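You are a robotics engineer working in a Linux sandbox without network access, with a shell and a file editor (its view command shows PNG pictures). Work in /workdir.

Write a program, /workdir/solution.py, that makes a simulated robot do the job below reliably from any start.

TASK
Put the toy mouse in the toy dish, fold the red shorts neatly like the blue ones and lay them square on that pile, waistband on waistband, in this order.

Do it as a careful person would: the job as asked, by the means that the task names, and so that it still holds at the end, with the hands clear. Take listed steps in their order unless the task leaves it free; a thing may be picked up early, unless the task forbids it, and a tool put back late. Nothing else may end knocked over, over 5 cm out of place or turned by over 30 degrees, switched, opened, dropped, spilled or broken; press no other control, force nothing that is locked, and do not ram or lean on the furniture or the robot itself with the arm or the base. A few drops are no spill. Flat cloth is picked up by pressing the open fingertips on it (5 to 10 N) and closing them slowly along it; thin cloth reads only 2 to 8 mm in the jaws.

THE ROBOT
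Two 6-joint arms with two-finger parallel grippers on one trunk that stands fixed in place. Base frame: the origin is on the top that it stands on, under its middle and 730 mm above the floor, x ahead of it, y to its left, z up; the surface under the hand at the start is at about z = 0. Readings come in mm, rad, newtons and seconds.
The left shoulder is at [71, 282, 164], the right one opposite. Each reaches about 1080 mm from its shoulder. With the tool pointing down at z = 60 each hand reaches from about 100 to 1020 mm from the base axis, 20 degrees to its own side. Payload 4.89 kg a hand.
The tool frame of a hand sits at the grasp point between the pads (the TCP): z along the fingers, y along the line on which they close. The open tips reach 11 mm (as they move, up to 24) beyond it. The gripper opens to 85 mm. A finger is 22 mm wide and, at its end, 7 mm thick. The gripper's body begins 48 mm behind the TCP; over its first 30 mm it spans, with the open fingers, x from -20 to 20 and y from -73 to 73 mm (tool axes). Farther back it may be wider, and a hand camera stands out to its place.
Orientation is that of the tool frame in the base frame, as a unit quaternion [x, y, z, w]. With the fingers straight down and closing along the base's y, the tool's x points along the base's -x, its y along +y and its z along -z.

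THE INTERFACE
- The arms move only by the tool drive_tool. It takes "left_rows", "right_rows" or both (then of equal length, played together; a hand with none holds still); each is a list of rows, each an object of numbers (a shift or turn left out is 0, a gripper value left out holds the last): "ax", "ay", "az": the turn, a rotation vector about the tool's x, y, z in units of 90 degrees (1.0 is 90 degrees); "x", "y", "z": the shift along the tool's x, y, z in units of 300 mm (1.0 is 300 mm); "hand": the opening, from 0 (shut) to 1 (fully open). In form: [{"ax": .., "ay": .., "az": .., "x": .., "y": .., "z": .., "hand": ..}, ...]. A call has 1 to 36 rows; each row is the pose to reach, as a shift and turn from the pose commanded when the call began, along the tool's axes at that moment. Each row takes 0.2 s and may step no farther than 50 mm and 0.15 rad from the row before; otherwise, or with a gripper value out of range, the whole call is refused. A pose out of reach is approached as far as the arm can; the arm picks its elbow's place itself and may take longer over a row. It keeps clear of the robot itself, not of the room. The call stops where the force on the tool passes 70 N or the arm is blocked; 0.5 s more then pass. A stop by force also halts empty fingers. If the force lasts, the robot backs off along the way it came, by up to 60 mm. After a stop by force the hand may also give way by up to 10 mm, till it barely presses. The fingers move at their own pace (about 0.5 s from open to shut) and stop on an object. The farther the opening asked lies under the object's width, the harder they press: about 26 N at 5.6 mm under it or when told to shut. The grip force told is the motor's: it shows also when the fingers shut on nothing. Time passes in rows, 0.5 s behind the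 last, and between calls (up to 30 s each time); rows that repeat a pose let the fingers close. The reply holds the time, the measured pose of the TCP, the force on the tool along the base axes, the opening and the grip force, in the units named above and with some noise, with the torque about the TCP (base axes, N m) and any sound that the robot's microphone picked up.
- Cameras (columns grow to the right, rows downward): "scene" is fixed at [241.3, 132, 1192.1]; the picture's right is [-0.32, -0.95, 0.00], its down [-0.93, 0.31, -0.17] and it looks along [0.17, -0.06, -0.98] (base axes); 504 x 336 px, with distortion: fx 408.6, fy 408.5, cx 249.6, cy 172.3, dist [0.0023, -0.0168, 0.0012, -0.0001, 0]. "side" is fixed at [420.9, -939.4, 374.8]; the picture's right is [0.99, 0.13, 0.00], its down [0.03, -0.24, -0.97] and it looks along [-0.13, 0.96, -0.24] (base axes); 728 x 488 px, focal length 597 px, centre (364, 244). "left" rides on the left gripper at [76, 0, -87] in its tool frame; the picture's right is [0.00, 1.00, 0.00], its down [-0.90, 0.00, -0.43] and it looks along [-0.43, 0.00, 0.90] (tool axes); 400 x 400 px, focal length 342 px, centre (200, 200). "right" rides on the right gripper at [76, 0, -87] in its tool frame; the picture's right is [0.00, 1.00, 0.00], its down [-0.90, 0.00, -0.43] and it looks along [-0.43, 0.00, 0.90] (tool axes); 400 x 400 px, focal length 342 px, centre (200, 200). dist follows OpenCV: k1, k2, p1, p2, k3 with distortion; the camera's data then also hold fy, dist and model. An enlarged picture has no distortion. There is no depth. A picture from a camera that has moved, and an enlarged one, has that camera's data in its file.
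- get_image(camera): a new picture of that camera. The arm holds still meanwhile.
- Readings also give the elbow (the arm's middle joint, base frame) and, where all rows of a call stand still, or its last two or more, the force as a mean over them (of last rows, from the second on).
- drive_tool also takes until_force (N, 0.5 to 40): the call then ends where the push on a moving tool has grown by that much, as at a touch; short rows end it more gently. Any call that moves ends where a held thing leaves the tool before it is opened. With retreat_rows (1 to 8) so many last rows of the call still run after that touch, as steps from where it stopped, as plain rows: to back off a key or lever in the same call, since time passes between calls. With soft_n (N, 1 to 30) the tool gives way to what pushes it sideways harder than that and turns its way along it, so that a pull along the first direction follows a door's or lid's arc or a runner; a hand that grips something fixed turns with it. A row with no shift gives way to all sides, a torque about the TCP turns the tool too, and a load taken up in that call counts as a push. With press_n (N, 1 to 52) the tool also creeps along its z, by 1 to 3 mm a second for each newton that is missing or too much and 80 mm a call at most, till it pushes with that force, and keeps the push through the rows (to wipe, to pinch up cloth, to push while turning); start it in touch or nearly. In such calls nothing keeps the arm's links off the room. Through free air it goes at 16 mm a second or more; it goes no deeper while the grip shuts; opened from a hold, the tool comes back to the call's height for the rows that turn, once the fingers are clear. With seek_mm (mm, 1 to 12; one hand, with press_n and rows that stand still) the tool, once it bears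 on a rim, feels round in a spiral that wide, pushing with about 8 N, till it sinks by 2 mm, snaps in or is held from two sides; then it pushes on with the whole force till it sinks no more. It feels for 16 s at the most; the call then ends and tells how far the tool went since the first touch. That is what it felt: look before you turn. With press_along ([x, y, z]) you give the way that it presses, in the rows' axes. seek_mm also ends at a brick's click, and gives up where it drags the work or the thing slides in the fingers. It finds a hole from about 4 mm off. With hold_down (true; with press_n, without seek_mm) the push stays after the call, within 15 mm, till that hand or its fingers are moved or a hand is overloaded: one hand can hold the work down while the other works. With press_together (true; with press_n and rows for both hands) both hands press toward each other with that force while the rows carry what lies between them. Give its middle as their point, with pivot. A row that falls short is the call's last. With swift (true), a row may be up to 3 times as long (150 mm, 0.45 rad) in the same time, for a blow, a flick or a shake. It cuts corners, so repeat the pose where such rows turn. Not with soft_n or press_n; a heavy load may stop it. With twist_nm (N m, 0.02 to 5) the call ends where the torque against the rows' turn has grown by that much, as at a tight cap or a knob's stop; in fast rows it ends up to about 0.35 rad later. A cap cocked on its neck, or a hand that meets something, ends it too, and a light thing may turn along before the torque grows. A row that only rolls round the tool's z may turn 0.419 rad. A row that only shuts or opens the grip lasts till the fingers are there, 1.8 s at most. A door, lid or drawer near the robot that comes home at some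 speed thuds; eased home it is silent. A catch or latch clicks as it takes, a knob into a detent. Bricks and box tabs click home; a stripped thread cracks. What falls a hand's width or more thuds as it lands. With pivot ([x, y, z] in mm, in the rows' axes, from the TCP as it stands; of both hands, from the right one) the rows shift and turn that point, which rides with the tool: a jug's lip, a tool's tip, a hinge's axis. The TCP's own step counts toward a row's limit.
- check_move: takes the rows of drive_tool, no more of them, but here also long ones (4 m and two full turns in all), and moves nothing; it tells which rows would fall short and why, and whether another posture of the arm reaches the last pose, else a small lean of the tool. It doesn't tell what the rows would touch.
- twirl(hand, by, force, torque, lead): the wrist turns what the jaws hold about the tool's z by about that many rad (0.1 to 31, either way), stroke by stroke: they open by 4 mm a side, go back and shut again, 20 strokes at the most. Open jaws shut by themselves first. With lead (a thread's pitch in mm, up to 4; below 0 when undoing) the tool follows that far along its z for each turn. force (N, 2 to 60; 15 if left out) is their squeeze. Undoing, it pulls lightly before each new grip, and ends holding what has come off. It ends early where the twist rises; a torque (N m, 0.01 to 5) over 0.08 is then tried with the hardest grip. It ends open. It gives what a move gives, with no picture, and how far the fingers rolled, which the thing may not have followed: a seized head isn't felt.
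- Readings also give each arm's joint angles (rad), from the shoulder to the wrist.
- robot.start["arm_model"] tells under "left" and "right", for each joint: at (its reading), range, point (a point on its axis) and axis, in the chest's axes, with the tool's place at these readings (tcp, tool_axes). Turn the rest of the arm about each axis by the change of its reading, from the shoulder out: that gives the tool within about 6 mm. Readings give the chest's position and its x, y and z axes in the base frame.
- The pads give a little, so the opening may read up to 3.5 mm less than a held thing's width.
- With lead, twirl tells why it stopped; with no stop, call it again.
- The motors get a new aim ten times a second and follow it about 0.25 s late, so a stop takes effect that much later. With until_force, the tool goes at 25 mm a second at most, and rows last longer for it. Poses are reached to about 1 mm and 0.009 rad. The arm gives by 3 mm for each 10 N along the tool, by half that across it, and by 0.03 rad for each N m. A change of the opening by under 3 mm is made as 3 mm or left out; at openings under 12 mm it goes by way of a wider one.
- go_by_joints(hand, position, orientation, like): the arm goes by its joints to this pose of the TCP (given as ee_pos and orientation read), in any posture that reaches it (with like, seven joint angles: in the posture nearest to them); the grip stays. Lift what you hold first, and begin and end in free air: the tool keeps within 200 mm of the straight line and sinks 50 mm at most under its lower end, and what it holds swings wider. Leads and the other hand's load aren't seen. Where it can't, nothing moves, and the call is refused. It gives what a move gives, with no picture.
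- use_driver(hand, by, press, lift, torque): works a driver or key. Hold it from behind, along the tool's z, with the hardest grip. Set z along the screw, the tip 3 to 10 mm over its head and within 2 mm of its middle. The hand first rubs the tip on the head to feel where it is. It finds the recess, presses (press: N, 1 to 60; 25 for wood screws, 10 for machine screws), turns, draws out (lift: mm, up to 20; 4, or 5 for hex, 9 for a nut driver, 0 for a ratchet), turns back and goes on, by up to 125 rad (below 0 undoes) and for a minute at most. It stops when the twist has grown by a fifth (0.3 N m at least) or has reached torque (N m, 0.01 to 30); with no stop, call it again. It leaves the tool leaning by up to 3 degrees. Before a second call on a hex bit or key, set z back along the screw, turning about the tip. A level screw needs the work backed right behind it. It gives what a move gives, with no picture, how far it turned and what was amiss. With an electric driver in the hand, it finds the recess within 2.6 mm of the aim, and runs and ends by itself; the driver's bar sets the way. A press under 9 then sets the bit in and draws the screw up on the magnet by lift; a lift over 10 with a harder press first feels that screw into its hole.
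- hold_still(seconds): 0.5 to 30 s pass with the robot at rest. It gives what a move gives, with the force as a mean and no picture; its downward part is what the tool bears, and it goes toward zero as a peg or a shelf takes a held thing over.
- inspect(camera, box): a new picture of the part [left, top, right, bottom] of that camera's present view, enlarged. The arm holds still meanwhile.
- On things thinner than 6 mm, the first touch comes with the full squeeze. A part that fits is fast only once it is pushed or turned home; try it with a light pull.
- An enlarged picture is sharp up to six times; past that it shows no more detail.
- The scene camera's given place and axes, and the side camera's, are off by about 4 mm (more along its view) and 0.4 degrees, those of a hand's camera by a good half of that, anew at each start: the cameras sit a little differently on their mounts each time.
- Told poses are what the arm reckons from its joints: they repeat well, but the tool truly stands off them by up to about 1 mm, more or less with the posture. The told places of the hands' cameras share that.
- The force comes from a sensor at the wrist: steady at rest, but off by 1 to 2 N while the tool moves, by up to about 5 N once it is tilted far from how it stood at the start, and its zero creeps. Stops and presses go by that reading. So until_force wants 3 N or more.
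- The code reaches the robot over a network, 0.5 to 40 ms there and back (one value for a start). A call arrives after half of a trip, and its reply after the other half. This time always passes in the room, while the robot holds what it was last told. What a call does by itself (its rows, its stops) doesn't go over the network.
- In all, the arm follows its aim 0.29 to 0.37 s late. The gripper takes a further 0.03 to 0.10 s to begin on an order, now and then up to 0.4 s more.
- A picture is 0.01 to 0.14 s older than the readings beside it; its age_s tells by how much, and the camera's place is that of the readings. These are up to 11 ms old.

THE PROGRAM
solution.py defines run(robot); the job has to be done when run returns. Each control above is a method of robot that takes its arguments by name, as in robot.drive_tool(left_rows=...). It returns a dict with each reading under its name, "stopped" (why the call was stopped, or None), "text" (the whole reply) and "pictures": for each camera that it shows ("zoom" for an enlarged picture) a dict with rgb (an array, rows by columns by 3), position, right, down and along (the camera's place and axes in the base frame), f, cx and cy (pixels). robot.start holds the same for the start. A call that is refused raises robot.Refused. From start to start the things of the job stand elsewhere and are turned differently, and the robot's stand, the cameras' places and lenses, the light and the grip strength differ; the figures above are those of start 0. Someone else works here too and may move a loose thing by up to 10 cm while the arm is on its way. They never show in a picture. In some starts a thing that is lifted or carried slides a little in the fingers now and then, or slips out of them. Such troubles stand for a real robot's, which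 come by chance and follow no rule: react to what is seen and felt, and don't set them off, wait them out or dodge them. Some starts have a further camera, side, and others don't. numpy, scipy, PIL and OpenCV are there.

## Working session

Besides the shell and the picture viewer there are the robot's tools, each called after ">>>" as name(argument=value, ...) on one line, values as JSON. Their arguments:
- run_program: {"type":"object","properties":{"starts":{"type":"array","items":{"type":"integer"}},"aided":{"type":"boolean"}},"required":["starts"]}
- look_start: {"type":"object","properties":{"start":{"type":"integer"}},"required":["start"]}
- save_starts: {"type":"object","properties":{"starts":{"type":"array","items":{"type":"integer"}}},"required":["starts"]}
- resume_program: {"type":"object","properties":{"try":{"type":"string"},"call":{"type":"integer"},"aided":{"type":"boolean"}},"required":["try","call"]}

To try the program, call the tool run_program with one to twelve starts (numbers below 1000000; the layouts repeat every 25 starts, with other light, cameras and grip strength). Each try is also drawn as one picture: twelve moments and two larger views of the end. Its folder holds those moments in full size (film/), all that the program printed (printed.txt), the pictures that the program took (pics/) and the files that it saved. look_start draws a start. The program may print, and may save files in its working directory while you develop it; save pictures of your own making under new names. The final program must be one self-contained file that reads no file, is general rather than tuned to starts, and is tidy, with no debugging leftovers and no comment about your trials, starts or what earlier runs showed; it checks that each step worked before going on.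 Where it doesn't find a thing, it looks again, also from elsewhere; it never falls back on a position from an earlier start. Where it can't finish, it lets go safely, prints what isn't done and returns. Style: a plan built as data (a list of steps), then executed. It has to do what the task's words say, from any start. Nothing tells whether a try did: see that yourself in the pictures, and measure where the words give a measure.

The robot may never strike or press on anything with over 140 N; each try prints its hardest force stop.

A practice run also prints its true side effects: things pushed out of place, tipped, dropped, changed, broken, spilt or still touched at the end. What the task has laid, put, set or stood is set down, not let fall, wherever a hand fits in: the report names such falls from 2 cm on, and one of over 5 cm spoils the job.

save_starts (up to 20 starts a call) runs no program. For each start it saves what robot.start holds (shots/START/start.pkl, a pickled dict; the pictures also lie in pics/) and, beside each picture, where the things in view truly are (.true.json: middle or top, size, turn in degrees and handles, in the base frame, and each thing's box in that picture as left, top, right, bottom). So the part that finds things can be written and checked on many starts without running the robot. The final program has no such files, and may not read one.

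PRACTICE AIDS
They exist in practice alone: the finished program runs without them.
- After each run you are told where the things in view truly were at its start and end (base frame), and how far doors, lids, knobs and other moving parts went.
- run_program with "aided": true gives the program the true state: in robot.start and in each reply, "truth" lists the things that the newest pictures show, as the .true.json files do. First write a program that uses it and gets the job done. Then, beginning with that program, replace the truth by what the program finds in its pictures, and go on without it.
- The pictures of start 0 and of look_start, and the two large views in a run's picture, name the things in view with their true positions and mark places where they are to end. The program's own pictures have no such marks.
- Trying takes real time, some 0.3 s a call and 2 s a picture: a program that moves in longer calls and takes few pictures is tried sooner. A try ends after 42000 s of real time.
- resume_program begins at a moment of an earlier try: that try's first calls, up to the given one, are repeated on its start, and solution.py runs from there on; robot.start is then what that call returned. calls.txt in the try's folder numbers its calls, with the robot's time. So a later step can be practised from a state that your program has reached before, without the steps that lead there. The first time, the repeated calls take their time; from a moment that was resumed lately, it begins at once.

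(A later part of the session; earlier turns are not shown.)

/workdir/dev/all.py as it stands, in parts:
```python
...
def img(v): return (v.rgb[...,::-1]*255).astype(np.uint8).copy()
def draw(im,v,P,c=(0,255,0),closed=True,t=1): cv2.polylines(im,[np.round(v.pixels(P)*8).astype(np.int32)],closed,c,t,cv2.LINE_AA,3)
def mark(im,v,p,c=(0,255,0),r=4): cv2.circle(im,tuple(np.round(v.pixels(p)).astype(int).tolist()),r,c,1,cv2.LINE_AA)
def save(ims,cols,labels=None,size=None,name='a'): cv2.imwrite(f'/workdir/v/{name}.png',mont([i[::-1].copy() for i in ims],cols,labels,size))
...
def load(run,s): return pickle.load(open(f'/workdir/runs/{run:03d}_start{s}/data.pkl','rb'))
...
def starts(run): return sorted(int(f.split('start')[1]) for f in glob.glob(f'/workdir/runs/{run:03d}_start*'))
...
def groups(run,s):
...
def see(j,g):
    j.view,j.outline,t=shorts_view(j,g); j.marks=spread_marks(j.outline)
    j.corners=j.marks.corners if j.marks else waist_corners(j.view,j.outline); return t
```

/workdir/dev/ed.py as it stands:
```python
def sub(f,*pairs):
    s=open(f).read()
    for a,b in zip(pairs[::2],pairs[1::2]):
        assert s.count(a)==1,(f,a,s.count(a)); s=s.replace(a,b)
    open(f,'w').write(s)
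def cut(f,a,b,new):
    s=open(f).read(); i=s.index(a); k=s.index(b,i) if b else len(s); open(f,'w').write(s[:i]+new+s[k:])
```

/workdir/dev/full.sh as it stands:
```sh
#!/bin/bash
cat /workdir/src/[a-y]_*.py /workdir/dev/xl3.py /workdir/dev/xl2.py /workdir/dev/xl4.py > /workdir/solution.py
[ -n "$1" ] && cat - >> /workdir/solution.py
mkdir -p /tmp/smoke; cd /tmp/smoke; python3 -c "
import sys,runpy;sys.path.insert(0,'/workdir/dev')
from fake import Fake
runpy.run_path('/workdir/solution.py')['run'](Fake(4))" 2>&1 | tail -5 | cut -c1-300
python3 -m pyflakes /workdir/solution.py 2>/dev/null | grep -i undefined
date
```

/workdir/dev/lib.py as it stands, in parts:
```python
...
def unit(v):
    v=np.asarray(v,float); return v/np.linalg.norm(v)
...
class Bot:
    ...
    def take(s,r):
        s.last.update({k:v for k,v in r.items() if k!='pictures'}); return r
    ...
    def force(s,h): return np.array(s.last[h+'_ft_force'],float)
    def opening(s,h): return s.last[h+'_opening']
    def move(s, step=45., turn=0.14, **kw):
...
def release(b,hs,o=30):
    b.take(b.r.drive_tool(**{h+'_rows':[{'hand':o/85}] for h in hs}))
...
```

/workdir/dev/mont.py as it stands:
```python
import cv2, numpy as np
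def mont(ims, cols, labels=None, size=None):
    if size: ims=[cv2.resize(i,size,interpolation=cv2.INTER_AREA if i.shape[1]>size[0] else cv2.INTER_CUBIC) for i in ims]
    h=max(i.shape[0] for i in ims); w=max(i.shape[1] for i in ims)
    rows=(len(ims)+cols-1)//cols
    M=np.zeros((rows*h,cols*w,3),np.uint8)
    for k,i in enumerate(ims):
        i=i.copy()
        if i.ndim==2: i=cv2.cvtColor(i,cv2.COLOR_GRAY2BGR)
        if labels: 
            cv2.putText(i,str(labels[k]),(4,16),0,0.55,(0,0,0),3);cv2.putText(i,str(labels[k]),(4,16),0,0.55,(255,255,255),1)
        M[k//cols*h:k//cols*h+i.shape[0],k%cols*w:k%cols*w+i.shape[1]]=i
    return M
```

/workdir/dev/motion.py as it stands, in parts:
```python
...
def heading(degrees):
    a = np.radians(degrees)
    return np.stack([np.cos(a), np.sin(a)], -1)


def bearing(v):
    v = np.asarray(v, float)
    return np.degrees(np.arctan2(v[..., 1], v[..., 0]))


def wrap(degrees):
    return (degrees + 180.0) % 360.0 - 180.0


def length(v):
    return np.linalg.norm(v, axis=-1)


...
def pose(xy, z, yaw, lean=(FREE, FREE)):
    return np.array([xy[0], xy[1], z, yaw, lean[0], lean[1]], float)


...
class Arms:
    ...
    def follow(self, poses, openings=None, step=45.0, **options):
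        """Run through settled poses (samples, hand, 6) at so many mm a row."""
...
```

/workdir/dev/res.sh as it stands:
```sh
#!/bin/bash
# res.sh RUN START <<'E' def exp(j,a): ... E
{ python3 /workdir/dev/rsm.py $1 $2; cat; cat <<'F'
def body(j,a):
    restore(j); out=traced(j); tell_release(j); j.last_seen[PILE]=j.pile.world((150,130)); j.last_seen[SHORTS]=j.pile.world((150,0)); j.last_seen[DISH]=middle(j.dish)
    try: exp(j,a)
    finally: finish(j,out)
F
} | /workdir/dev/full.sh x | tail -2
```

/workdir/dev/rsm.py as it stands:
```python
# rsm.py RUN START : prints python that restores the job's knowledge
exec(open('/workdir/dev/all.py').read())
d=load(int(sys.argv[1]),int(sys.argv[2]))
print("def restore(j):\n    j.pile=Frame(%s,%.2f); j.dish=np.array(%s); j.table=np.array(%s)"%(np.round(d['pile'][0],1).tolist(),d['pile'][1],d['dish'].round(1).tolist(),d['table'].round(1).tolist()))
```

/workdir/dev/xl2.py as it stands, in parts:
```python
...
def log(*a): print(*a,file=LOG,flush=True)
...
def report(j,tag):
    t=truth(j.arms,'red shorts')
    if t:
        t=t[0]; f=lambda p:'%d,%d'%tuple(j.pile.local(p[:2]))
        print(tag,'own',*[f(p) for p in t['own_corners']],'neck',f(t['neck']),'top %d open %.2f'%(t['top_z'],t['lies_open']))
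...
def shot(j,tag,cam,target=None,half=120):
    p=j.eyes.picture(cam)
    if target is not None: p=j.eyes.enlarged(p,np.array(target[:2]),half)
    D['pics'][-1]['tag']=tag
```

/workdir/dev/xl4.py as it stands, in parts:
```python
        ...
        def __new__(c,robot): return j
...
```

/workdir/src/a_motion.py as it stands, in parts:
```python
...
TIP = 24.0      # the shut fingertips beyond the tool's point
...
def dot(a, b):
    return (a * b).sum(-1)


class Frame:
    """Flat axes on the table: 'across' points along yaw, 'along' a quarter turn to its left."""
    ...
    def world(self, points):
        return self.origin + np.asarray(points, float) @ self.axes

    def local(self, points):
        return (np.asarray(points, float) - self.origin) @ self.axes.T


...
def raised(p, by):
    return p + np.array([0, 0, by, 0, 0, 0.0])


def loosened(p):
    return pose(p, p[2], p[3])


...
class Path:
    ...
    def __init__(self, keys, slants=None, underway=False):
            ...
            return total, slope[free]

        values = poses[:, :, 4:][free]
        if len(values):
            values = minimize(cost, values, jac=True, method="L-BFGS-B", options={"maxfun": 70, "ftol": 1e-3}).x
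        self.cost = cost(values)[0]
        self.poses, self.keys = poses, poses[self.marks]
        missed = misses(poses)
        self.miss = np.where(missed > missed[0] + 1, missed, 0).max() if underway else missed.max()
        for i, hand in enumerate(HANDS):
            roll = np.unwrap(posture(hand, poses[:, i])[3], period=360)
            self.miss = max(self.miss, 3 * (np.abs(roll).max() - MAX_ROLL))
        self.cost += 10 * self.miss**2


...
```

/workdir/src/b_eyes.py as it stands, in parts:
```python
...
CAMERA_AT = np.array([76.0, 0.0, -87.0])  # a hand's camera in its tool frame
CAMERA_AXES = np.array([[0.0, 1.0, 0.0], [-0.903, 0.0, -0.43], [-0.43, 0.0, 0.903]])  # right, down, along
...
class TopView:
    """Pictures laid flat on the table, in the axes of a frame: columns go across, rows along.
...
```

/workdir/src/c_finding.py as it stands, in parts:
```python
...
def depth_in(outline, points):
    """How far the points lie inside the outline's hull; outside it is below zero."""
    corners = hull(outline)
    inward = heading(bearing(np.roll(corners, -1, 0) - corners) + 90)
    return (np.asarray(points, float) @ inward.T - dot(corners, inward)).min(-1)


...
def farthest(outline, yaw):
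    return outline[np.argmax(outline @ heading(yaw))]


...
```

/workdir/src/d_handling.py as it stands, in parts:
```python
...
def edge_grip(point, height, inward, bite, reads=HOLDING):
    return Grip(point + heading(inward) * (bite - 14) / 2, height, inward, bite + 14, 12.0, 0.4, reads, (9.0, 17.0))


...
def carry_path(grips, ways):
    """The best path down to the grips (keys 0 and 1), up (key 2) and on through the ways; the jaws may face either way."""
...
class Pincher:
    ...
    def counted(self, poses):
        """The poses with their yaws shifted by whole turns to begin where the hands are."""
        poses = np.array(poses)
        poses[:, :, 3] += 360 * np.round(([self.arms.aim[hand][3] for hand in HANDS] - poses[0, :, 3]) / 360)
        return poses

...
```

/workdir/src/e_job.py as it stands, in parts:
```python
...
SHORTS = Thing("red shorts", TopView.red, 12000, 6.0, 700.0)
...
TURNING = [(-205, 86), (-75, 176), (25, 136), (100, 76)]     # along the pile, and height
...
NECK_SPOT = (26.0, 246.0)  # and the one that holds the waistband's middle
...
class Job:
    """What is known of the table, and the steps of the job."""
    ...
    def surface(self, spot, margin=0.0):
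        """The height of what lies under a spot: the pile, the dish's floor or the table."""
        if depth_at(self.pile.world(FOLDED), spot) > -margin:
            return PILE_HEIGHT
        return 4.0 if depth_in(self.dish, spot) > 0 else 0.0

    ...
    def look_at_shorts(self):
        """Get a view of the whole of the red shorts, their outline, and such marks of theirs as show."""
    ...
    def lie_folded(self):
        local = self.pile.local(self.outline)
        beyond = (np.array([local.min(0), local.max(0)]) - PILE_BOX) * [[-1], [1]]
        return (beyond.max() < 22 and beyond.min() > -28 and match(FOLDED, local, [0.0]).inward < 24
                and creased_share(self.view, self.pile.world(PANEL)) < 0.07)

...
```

```bash
cd /workdir && cat > dev/neck.py <<'E'
# neck.py RUN.. : true neck relative to the first neck pinch, and the readings
exec(open('/workdir/dev/all.py').read())
import re
ims=[];lab=[]
for run in map(int,sys.argv[1:]):
  for s in starts(run):
    d=load(run,s); L_=open(f'/workdir/runs/{run:03d}_start{s}/log.txt').read().split('\n')
    for p in d['pics']:
        if 'drape' in p['by'] and 'glance' in p['by'] and p['camera']=='right' and p['truth']:
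            axes=np.array([p['right'],p['down'],p['along']]).T@CAMERA_AXES; tip=np.array(p['position'])-axes@CAMERA_AT+TIP*axes[:,2]
            t=p['truth']; neck=np.array(t['neck']); oc=np.array(t['own_corners']); up=unit(neck[:2]-oc[:2,:2].mean(0)); F=Frame(tip[:2],bearing(up))
            yaw=bearing(axes[:,1]); yaw+=180*(abs(wrap(yaw-F.yaw-90))>90); F=Frame(tip[:2],yaw-90)
            pr=open(f'/workdir/runs/{run:03d}_start{s}/printed.txt').read(); m=re.search(r'drape ((\([^)]*\) ?)+)',pr)
            print(run,s,'neck from tip',F.local(neck[:2]),'z',neck[2],'corners',F.local(oc[2:,:2]).ravel(),m and m.group(1))
            v=TopView([p],Frame(tip[:2]-25*F.axes[0],F.yaw-90),60,5.0,0.4); im=img(v); mark(im,v,neck[:2],(255,255,0)); mark(im,v,tip[:2]); ims.append(im); lab.append(f'{s} {m and m.group(1)}')
save(ims,7,lab,(256,256))
E
python3 dev/neck.py 36 38
```

```text
36 0 neck from tip [6.3 2.6] z 5.0 corners [  -3.9  191.7   -7.8 -170.5] (l5.3 r6.3) 
36 14 neck from tip [5.4 0.7] z 5.0 corners [  -0.2  187.9   -5.6 -166.7] (l4.0 r8.0) (r6.8) 
38 3 neck from tip [3.9 3.1] z 5.0 corners [  -5.2  191.1   -7.5 -164.6] (l3.9 r8.4) (r5.9) 
38 4 neck from tip [-0.  -0.6] z 5.0 corners [  -3.1  189.4  -13.9 -166.2] (l5.6 r7.1) 
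38 6 neck from tip [ 5.5 -5.8] z 5.0 corners [  -6.4  185.3   -9.2 -169.8] (l3.9 r9.6) (r9.3) (r6.3) 
38 7 neck from tip [9.8 8.5] z 5.0 corners [  -0.3  186.4   -4.3 -162.1] (l4.1 r8.5) (r8.2) (r6.5) 
38 10 neck from tip [ 7.7 -5.7] z 5.0 corners [  -0.3  187.2   -8.3 -169. ] (l4.0 r6.7) 
38 11 neck from tip [10.2 17.9] z 5.0 corners [  21.9  179.6   16.8 -158.6] (l4.0 r6.7) 
38 13 neck from tip [ 9.4 -4.7] z 5.0 corners [   2.1  183.1   -5.9 -174.3] (l4.0 r8.1) (r8.1) (r6.0) 
38 15 neck from tip [10.3 -0.7] z 5.0 corners [  -4.2  188.7   -0.8 -171.9] (l4.8 r7.1) 
38 16 neck from tip [ 3.  -4.6] z 6.0 corners [  -5.7  184.    -5.9 -170.9] (l4.8 r8.4) (r7.6) (r6.3) 
38 17 neck from tip [-7.6 -3.4] z 5.0 corners [ -13.7  184.6  -13.3 -163.3] (l3.5 r3.5) (r4.0) (r3.5) 
38 18 neck from tip [12.6 -2.7] z 5.0 corners [  -6.2  188.2   -5.6 -170.8] (l5.3 r5.0) 
```

View /workdir/v/a.png

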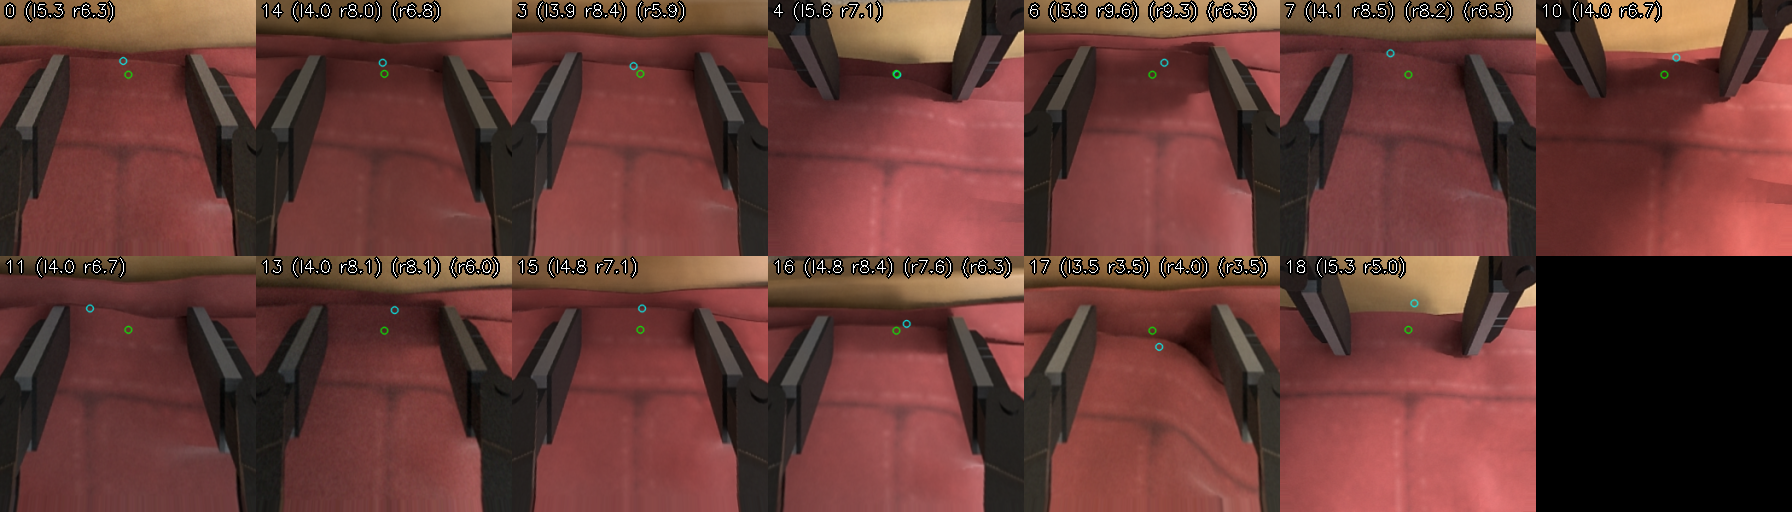

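```bash
cd /workdir && for s in 6 7 10 4; do grep -B4 -m1 "STEP turn_waist" runs/038_start$s/log.txt | grep "grip<look" | cut -c1-40; done; awk '/STEP turn_waist/,/STEP open_up/' runs/038_start10/log.txt | grep -v "^red" | sed -E 's/t[0-9.]+\([0-9]+\) //; s/, /,/g; s/ +/ /g; s/pinch<pinched<take/pinch/' | grep -vE "picture|look" | cut -c1-200
cat > dev/turn.py <<'E'
def turn(j,ang=(80,80),bite=(30,50),slack=(8,25,20,5),frac=0.875,course=TURNING,inset=28):
    a=j.arms; pile,outline,grips,ways=j.pile,j.outline,{},{}
    corners=[farthest(outline,pile.yaw+t) for t in(-135,-55)]
    band=Frame(corners[0],bearing(corners[1]-corners[0])); loc=band.local(outline); level=np.abs(loc[:,1]-18)<6
    for k,(hand,side) in enumerate((("left",1),("right",-1))):
        if ang[k]>=60: point=farthest(outline[level],band.yaw+90+90*side)
        elif ang[k]>=25: point=corners[k]
        else: point=farthest(outline[np.abs(loc[:,0]-band.local(corners[k])[0]-side*inset)<8],band.yaw-90)
        grips[hand]=edge_grip(point,j.surface(point,10),band.yaw+90-ang[k]*side,bite[k])
    ends={h:g.spot+heading(g.yaw)*g.drift*g.opening for h,g in grips.items()}; span=length(ends['left']-ends['right'])
    for k,(hand,side) in enumerate((("left",1),("right",-1))):
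        g=grips[hand]; across=pile.local(ends[hand])[0],NECK_SPOT[0]+(0 if hand=='left' else span)
        ways[hand]=[pose(pile.world((np.interp(w,(-250,100),across)+side*s/2,w)),z,g.yaw+side*np.interp(w,(-250,100),(0,2*frac*ang[k]))) for (w,z),s in zip(course,slack)]
    path=carry_path(grips,ways); print('span %.0f miss %.0f'%(span,path.miss),end=' ')
    j.pincher.take(grips,path,lambda h:None)
    P=j.pincher.counted(path.poses[path.marks[2]:]); line=unit(ends['right']-ends['left'])
    for n in range(1,len(P)):
        a.follow(P[n-1:n+1],step=35.0); print('[%.0f %.1f %.1f %.1f]'%(length(P[n,0,:2]-P[n,1,:2]),dot((a.force('left')-a.force('right'))[:2],line)/2,a.opening('left'),a.opening('right')),end=' ')
    j.pincher.release(["right"],pile.axes.T@(25.0,-30.0))
    j.last_seen[SHORTS]=pile.world((155,135)); yaw=a.aim["left"][3]; shift=np.array([0,18 if ang[0]<25 else 0])*0
    a.move({"left":[pose(pile.world(np.add(NECK_SPOT,(0,-45))),68,yaw),pose(pile.world(NECK_SPOT+shift),48,yaw)],"right":[loosened(raised(a.aim["right"],60))]*2},step=30.0)
    j.pincher.release(["left"]); j.look_at_shorts(); print(j.lie_folded()); report(j,'end')
E
cat > dev/last.py <<'E'
# last.py cols RUN_START.. : the last look of each of these tries
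exec(open('/workdir/dev/all.py').read())
cols=int(sys.argv[1]); px=int(os.environ.get('PX',min(360,1800//cols))); ims=[];lab=[]
for a in sys.argv[2:]:
    for f in sorted(glob.glob('/workdir/runs/%03d_start%s'%(int(a.split(':')[0]),a.split(':')[1] if ':' in a else '*'))):
        run,s=map(int,f.split('/')[-1].split('_start')); d=load(run,s); j=Job.__new__(Job); j.pile=Frame(*d['pile']); G=[]
        for p in d['pics']:
            if 'look_at_shorts' not in p['by']: continue
            if 'judge' not in p['by']: G.append([p])
            elif p['f']>400: G[-1].insert(0,p)
            else: G[-1].append(p)
        for n,g in list(enumerate(G))[int(os.environ.get('FROM',-1)):]:
            t=see(j,g); o=j.pile.local(j.outline); o=np.vstack([o,[(0,0),(317,278)]]) if (depth_in([(0,0),(317,0),(317,278),(0,278)],o)>50).any() else o
            c=(o.min(0)+o.max(0))/2; half=np.ptp(o,axis=0).max()/2+15
            v=TopView(g,Frame(j.pile.world(c),j.pile.yaw-90),half,j.relief,2*half/px); im=img(v); im[~v.seen]//=2
            draw(im,v,j.pile.world([(0,0),(317,0),(317,278),(0,278)]),(255,255,255))
            for q in j.corners: draw(im,v,[q.point+25*q.inward,q.point,q.point+50*q.edge],(0,255,255),False)
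            if t:
                for q in t['own_corners']: mark(im,v,q[:2],r=3)
                mark(im,v,t['neck'][:2],(255,255,0),3)
            ims.append(im); lab.append(f"{run}/{s}:{n}")
save(ims,cols,lab,(px,px))
E
{ cat dev/turn.py; cat <<'E'
def exp(j,a):
    j.look_at_shorts(); turn(j)
E
} | dev/res.sh 38 6
```

```text
123 t191.9(1731) grip<look<seek  | l [56
119 t177.7(1722) grip<look<seek  | l [60
109 t171.5(1376) grip<look<seek  | l [46
109 t174.4(1441) grip<look<seek  | l [33
STEP turn_waist
111 travel<take<turn_waist | l [319,42,107,-2,7,-1] F[ 0.2 0.3 -0.1] o44.3 | r [488,1,108,158,-8,2] F[ 0.6 0.6 -0.4] o64.0
112 approach<take<turn_waist | l [320,42,4,-2,10,0] F[-0.3 0.2 0. ] o44.3 | r [486,1,2,158,-10,3] F[1. 0.6 0.1] o64.0
115 pinch | l [320,42,2,-2,10,0] F[-1. 1.2 7.1] o44.7 | r [486,1,0,158,-9,3] F[ 1.6 -0.4 6.1] o64.5
116 pinch | l [331,42,4,-2,10,0] F[-2.5 1.4 8. ] o17.2 | r [470,8,4,158,-10,4] F[ 2.8 -0.7 7.3] o16.8
117 pinch | l [339,42,26,-2,10,0] F[ 0.2 0. -1. ] o4.4 | r [461,10,26,158,-10,3] F[ 1.2 1. -0.8] o4.4
118 take<turn_waist<act | l [339,42,26,-2,10,0] F[ 0.2 -0.1 -1.1] o4.4 | r [462,11,10,158,-10,4] F[1.7 0.6 1.4] o4.4
119 grip<take<turn_waist | l [339,42,26,-2,10,0] F[ 0.1 0. -1.1] o4.4 | r [462,10,8,158,-10,3] F[0.7 0.7 0. ] o82.3
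120 let_go<carry_out | l [331,42,11,-2,21,-3] F[-0.3 -0.1 -0.5] o4.4 | r [461,10,8,158,-10,3] F[0.6 0.6 0.2] o82.3
RELEASE ('left','right') [4.4,82.3] span 136
121 grip<release<release | l [331,42,11,-2,21,-3] F[-0.3 -0.2 -0.6] o31.5 | r [462,10,8,158,-10,3] F[1.1 0.6 0.2] o31.5
122 release<release<let_go | l [331,42,81,-2,21,-3] F[ 0. 0.1 -1.2] o31.5 | r [462,11,79,158,-10,4] F[ 0.6 0.5 -0.5] o31.5
STEP turn_waist
129 travel<take<turn_waist | l [323,44,107,-5,7,-1] F[-0.3 0.2 -0.1] o44.7 | r [481,4,108,156,-8,3] F[0.5 0.7 0.2] o64.9
130 approach<take<turn_waist | l [322,43,4,-5,10,-1] F[-0.1 0.3 0. ] o44.3 | r [480,4,2,156,-10,4] F[ 0.8 0.7 -0.1] o64.9
133 pinch | l [322,43,2,-5,9,-1] F[-1.3 2.1 7.8] o44.7 | r [480,4,0,156,-9,4] F[ 2.2 -1.6 7.5] o65.5
134 pinch | l [333,43,3,-4,10,-1] F[-2.9 0.5 7.6] o16.8 | r [465,12,4,156,-10,4] F[ 2.9 -0.4 6.8] o16.8
135 pinch | l [341,42,25,-5,10,-1] F[-0.2 0.6 -1. ] o5.2 | r [456,15,26,156,-10,4] F[ 1.1 1. -0.5] o5.2
136 carry<turn_waist<act | l [382,356,75,136,9,-1] F[13.8 -0.9 0. ] o5.2 | r [512,338,72,16,-8,5] F[-13.8 0.8 -0.6] o5.2
RELEASE ['right'] [5.2,5.2] span 145
137 grip<release<release | l [378,356,73,136,8,-1] F[ 1.1 -0.5 -0.1] o4.8 | r [506,339,72,17,-10,5] F[0.2 0.4 0.1] o31.9
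138 let_go<carry_out | l [333,43,14,135,4,-9] F[-0.7 1.3 8.6] o4.8 | r [506,339,72,17,-9,5] F[0.5 0. 0. ] o31.9
RELEASE ('left','right') [4.8,31.9] span 343
139 grip<release<release | l [333,42,16,135,4,-9] F[0.3 0. 0.1] o31.9 | r [506,339,72,17,-9,5] F[0.4 0.2 0.2] o31.9
140 release<release<let_go | l [334,43,81,135,4,-9] F[ 0.5 0.2 -1. ] o31.9 | r [516,337,142,16,-5,8] F[ 0.9 0.8 -0.5] o31.9
STEP open_up
real 1 s
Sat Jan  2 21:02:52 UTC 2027
```

>>> resume_program(try="038_start6", call=123, aided=true)

```text
start 6: the program ran to its end; ended at 233 s after 27 calls; force stops 0; side effects: none; picture: runs/039_start6/film.png
truly, at the start (base frame, mm): toy mouse middle [761.0, 269.0, 45.0], turned 74.0 degrees; toy dish top [299.0, -300.0, 4.0], turned 53.0 degrees; red shorts middle [366.0, 142.0, 34.0], its own corners (two of the hem, then the upper outer ends) [[390.0, 102.0, 1.0], [476.0, 200.0, 1.0], [403.0, 273.0, 5.0], [279.0, 189.0, 2.0]], the middle of its top edge [405.0, 210.0, 1.0], 18% lying open; folded blue shorts middle [736.0, 301.0, 24.0], turned -50.0 degrees; folded blue shorts middle [725.0, 283.0, 8.0], turned -53.0 degrees
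truly, at the end (base frame, mm): toy mouse middle [299.0, -298.0, 17.0], turned -142.0 degrees; toy dish top [299.0, -300.0, 4.0], turned 53.0 degrees; red shorts middle [696.0, 310.0, 44.0], its own corners (two of the hem, then the upper outer ends) [[848.0, 239.0, 35.0], [856.0, 214.0, 40.0], [844.0, 359.0, 33.0], [724.0, 323.0, 72.0]], the middle of its top edge [740.0, 485.0, 52.0], 30% lying open
span 129 miss 1 [145 1.4 4.8 8.7] [120 0.2 4.8 8.7] [111 0.3 4.8 8.7] [103 0.3 4.8 3.3] [106 0.2 4.8 3.3] [108 0.2 4.8 3.3] [116 0.6 4.8 3.3] [124 0.1 4.5 3.3] False
end own 278,185 302,175 183,259 134,143 neck 20,259 top 85 open 0.30
(l4.8 r8.7)
L6 r -27..314 w -9..268 t232
real 1155 s
```

```bash
cd /workdir && python3 - <<'E'
exec(open('/workdir/dev/ed.py').read())
sub('/workdir/dev/turn.py','inset=28)','inset=28,lev=(18,18),slant=(12,12),drift=(.4,.4),out=14)',
 "; level=np.abs(loc[:,1]-18)<6","",
 "        if ang[k]>=60:","        level=np.abs(loc[:,1]-lev[k])<6\n        if ang[k]>=60:",
 "band.yaw+90-ang[k]*side,bite[k])","band.yaw+90-ang[k]*side,bite[k])._replace(slant=slant[k],drift=drift[k])",
 "j.pincher.take(grips,path,lambda h:None)","j.pincher.take(grips,path,lambda h:h=='right' and shot(j,'before','right')); shot(j,'after','right')",
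 "        a.follow(P[n-1:n+1],step=35.0); print(","        a.follow(P[n-1:n+1],step=35.0); n in(1,4) and shot(j,'lift%d'%n,'right'); print(")
sub('/workdir/src/a_motion.py','missed > missed[0] + 1,','missed > missed[0] + 6,')
E
cat >> dev/last.py <<'E'
if os.environ.get('TAGS'):
    ims=ims[-1:];lab=lab[-1:]
    for p in d['pics']:
        if 'tag' in p: ims.append(p['rgb'][::-1,:,::-1][:,:]); lab.append(p['tag'])
    save(ims,cols,lab,(px,px))
E
{ cat dev/turn.py; cat <<'E'
def exp(j,a):
    j.look_at_shorts(); turn(j,lev=(18,33))
E
} | dev/res.sh 38 6
```

```text
real 1 s
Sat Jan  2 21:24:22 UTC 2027
```

>>> resume_program(try="038_start6", call=123, aided=true)

```text
start 6: the program ran to its end; ended at 231 s after 29 calls; force stops 0; side effects: none; picture: runs/040_start6/film.png
truly, at the start (base frame, mm): toy mouse middle [761.0, 269.0, 45.0], turned 74.0 degrees; toy dish top [299.0, -300.0, 4.0], turned 53.0 degrees; red shorts middle [366.0, 142.0, 34.0], its own corners (two of the hem, then the upper outer ends) [[390.0, 102.0, 1.0], [476.0, 200.0, 1.0], [403.0, 273.0, 5.0], [279.0, 189.0, 2.0]], the middle of its top edge [405.0, 210.0, 1.0], 18% lying open; folded blue shorts middle [736.0, 301.0, 24.0], turned -50.0 degrees; folded blue shorts middle [725.0, 283.0, 8.0], turned -53.0 degrees
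truly, at the end (base frame, mm): toy mouse middle [299.0, -298.0, 17.0], turned -142.0 degrees; toy dish top [299.0, -300.0, 4.0], turned 53.0 degrees; red shorts middle [702.0, 312.0, 43.0], its own corners (two of the hem, then the upper outer ends) [[848.0, 239.0, 35.0], [855.0, 214.0, 40.0], [839.0, 357.0, 35.0], [793.0, 373.0, 57.0]], the middle of its top edge [738.0, 489.0, 51.0], 30% lying open
span 135 miss 1 [126 0.2 5.1 5.1] [118 0.5 5.1 5.1] [110 0.8 5.1 5.1] [112 1.8 5.1 5.1] [115 1.1 5.1 4.8] [122 2.6 5.1 4.8] [130 4.5 5.1 4.8] False
end own 278,185 301,174 181,253 140,228 neck 15,260 top 71 open 0.30
(l5.1 r5.7)
L6 r -24..314 w -8..273 t230
real 274 s
```

```bash
cd /workdir && TAGS=1 python3 dev/last.py 5 40
```

```text
(no output)
```

View /workdir/v/a.png

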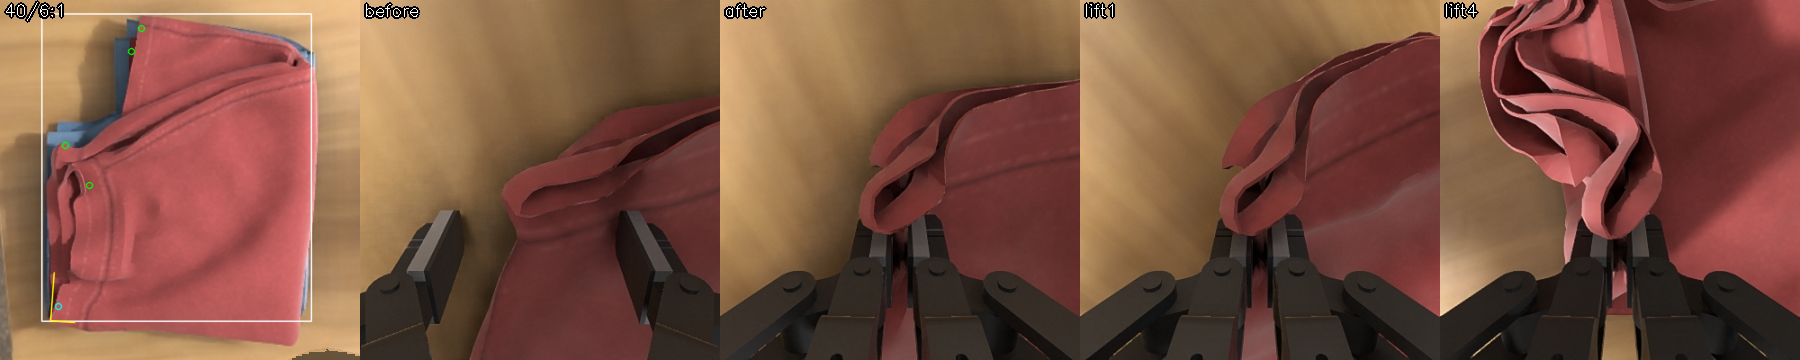

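```bash
cd /workdir && cat > dev/drp.py <<'E'
exec(open('/workdir/dev/all.py').read())
import re
for run in map(int,sys.argv[1:]):
  for s in starts(run):
    j,G=groups(run,s); pr=open(f'/workdir/runs/{run:03d}_start{s}/printed.txt').read(); m=re.search(r'drape ((\([^)]*\) ?)+)',pr); row=''
    for step,g,_ in G:
        if step not in('drape','turn_waist'): continue
        see(j,g); o=j.pile.local(j.outline)
        if step=='drape':
            e=[(o[np.abs(o[:,1]-w)<10,0].min(),o[np.abs(o[:,1]-w)<10,0].max()) for w in(160,60,0,-60,-220)]
            row+=' fold '+' '.join('%4d'%a for a,b in e)+' | side '+' '.join('%4d'%b for a,b in e)+' | w %d..%d'%(o[:,1].min(),o[:,1].max())
        else: row+=' => r %d..%d w %d..%d'%(o[:,0].min(),o[:,0].max(),o[:,1].min(),o[:,1].max())
    if row: print(run,'%2d'%s,row,m and m.group(1))
E
python3 dev/drp.py 36 38; python3 dev/vw.py 38 drape 6
```

```text
36  0  fold   26   21   12   10    5 | side  307  303  283  280  210 | w -251..223 => r -1..313 w 5..278 (l5.3 r6.3) 
36 14  fold   39   29    9    6  -12 | side  314  299  279  268  198 | w -263..204 => r -15..319 w -3..269 (l4.0 r8.0) (r6.8) 
38  2  fold  -77  -78  -88  -94 -104 | side  362  365  359  361  254 | w -258..270 fold  -76  -77  -88  -94 -104 | side  363  365  360  361  254 | w -258..270 None
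38  3  fold   30   22    5    3  -17 | side  305  292  272  263  185 | w -256..209 => r -7..312 w 0..279 (l3.9 r8.4) (r5.9) 
38  4  fold   36   25   17   14    5 | side  311  316  294  290  218 | w -262..215 => r 13..317 w -259..216 => r 7..316 w 6..281 (l5.6 r7.1) 
38  6  fold   21   11   -9  -14  -25 | side  314  296  278  265  190 | w -274..205 => r -20..314 w -23..275 (l3.9 r9.6) (r9.3) (r6.3) 
38  7  fold   27   12   -8  -14  -23 | side  301  294  277  267  190 | w -269..203 => r -11..305 w -11..265 (l4.1 r8.5) (r8.2) (r6.5) 
38 10  fold   22   21   12    9    2 | side  295  300  285  280  210 | w -256..221 => r 3..302 w -262..221 => r -12..285 w -259..199 (l4.0 r6.7) 
38 11  fold   24   19    9    5   -6 | side  298  291  271  262  208 | w -267..201 => r 3..301 w -5..260 (l4.0 r6.7) 
38 13  fold   26   18   -2   -8  -27 | side  305  296  283  268  185 | w -269..205 => r -19..306 w -13..275 (l4.0 r8.1) (r8.1) (r6.0) 
38 15  fold   36   33   14   12    6 | side  310  304  284  283  212 | w -263..204 => r 0..321 w 0..269 (l4.8 r7.1) 
38 16  fold   24   14   -6  -13  -28 | side  309  298  285  267  187 | w -271..207 => r -22..312 w -14..270 (l4.8 r8.4) (r7.6) (r6.3) 
38 17  fold   32   23   10    0  -22 | side  325  310  296  276  196 | w -271..198 => r -2..328 w -6..276 (l3.5 r3.5) (r4.0) (r3.5) 
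38 18  fold   36   31   12   13    2 | side  312  299  281  270  204 | w -257..209 => r -5..313 w 5..271 (l5.3 r5.0) 
```

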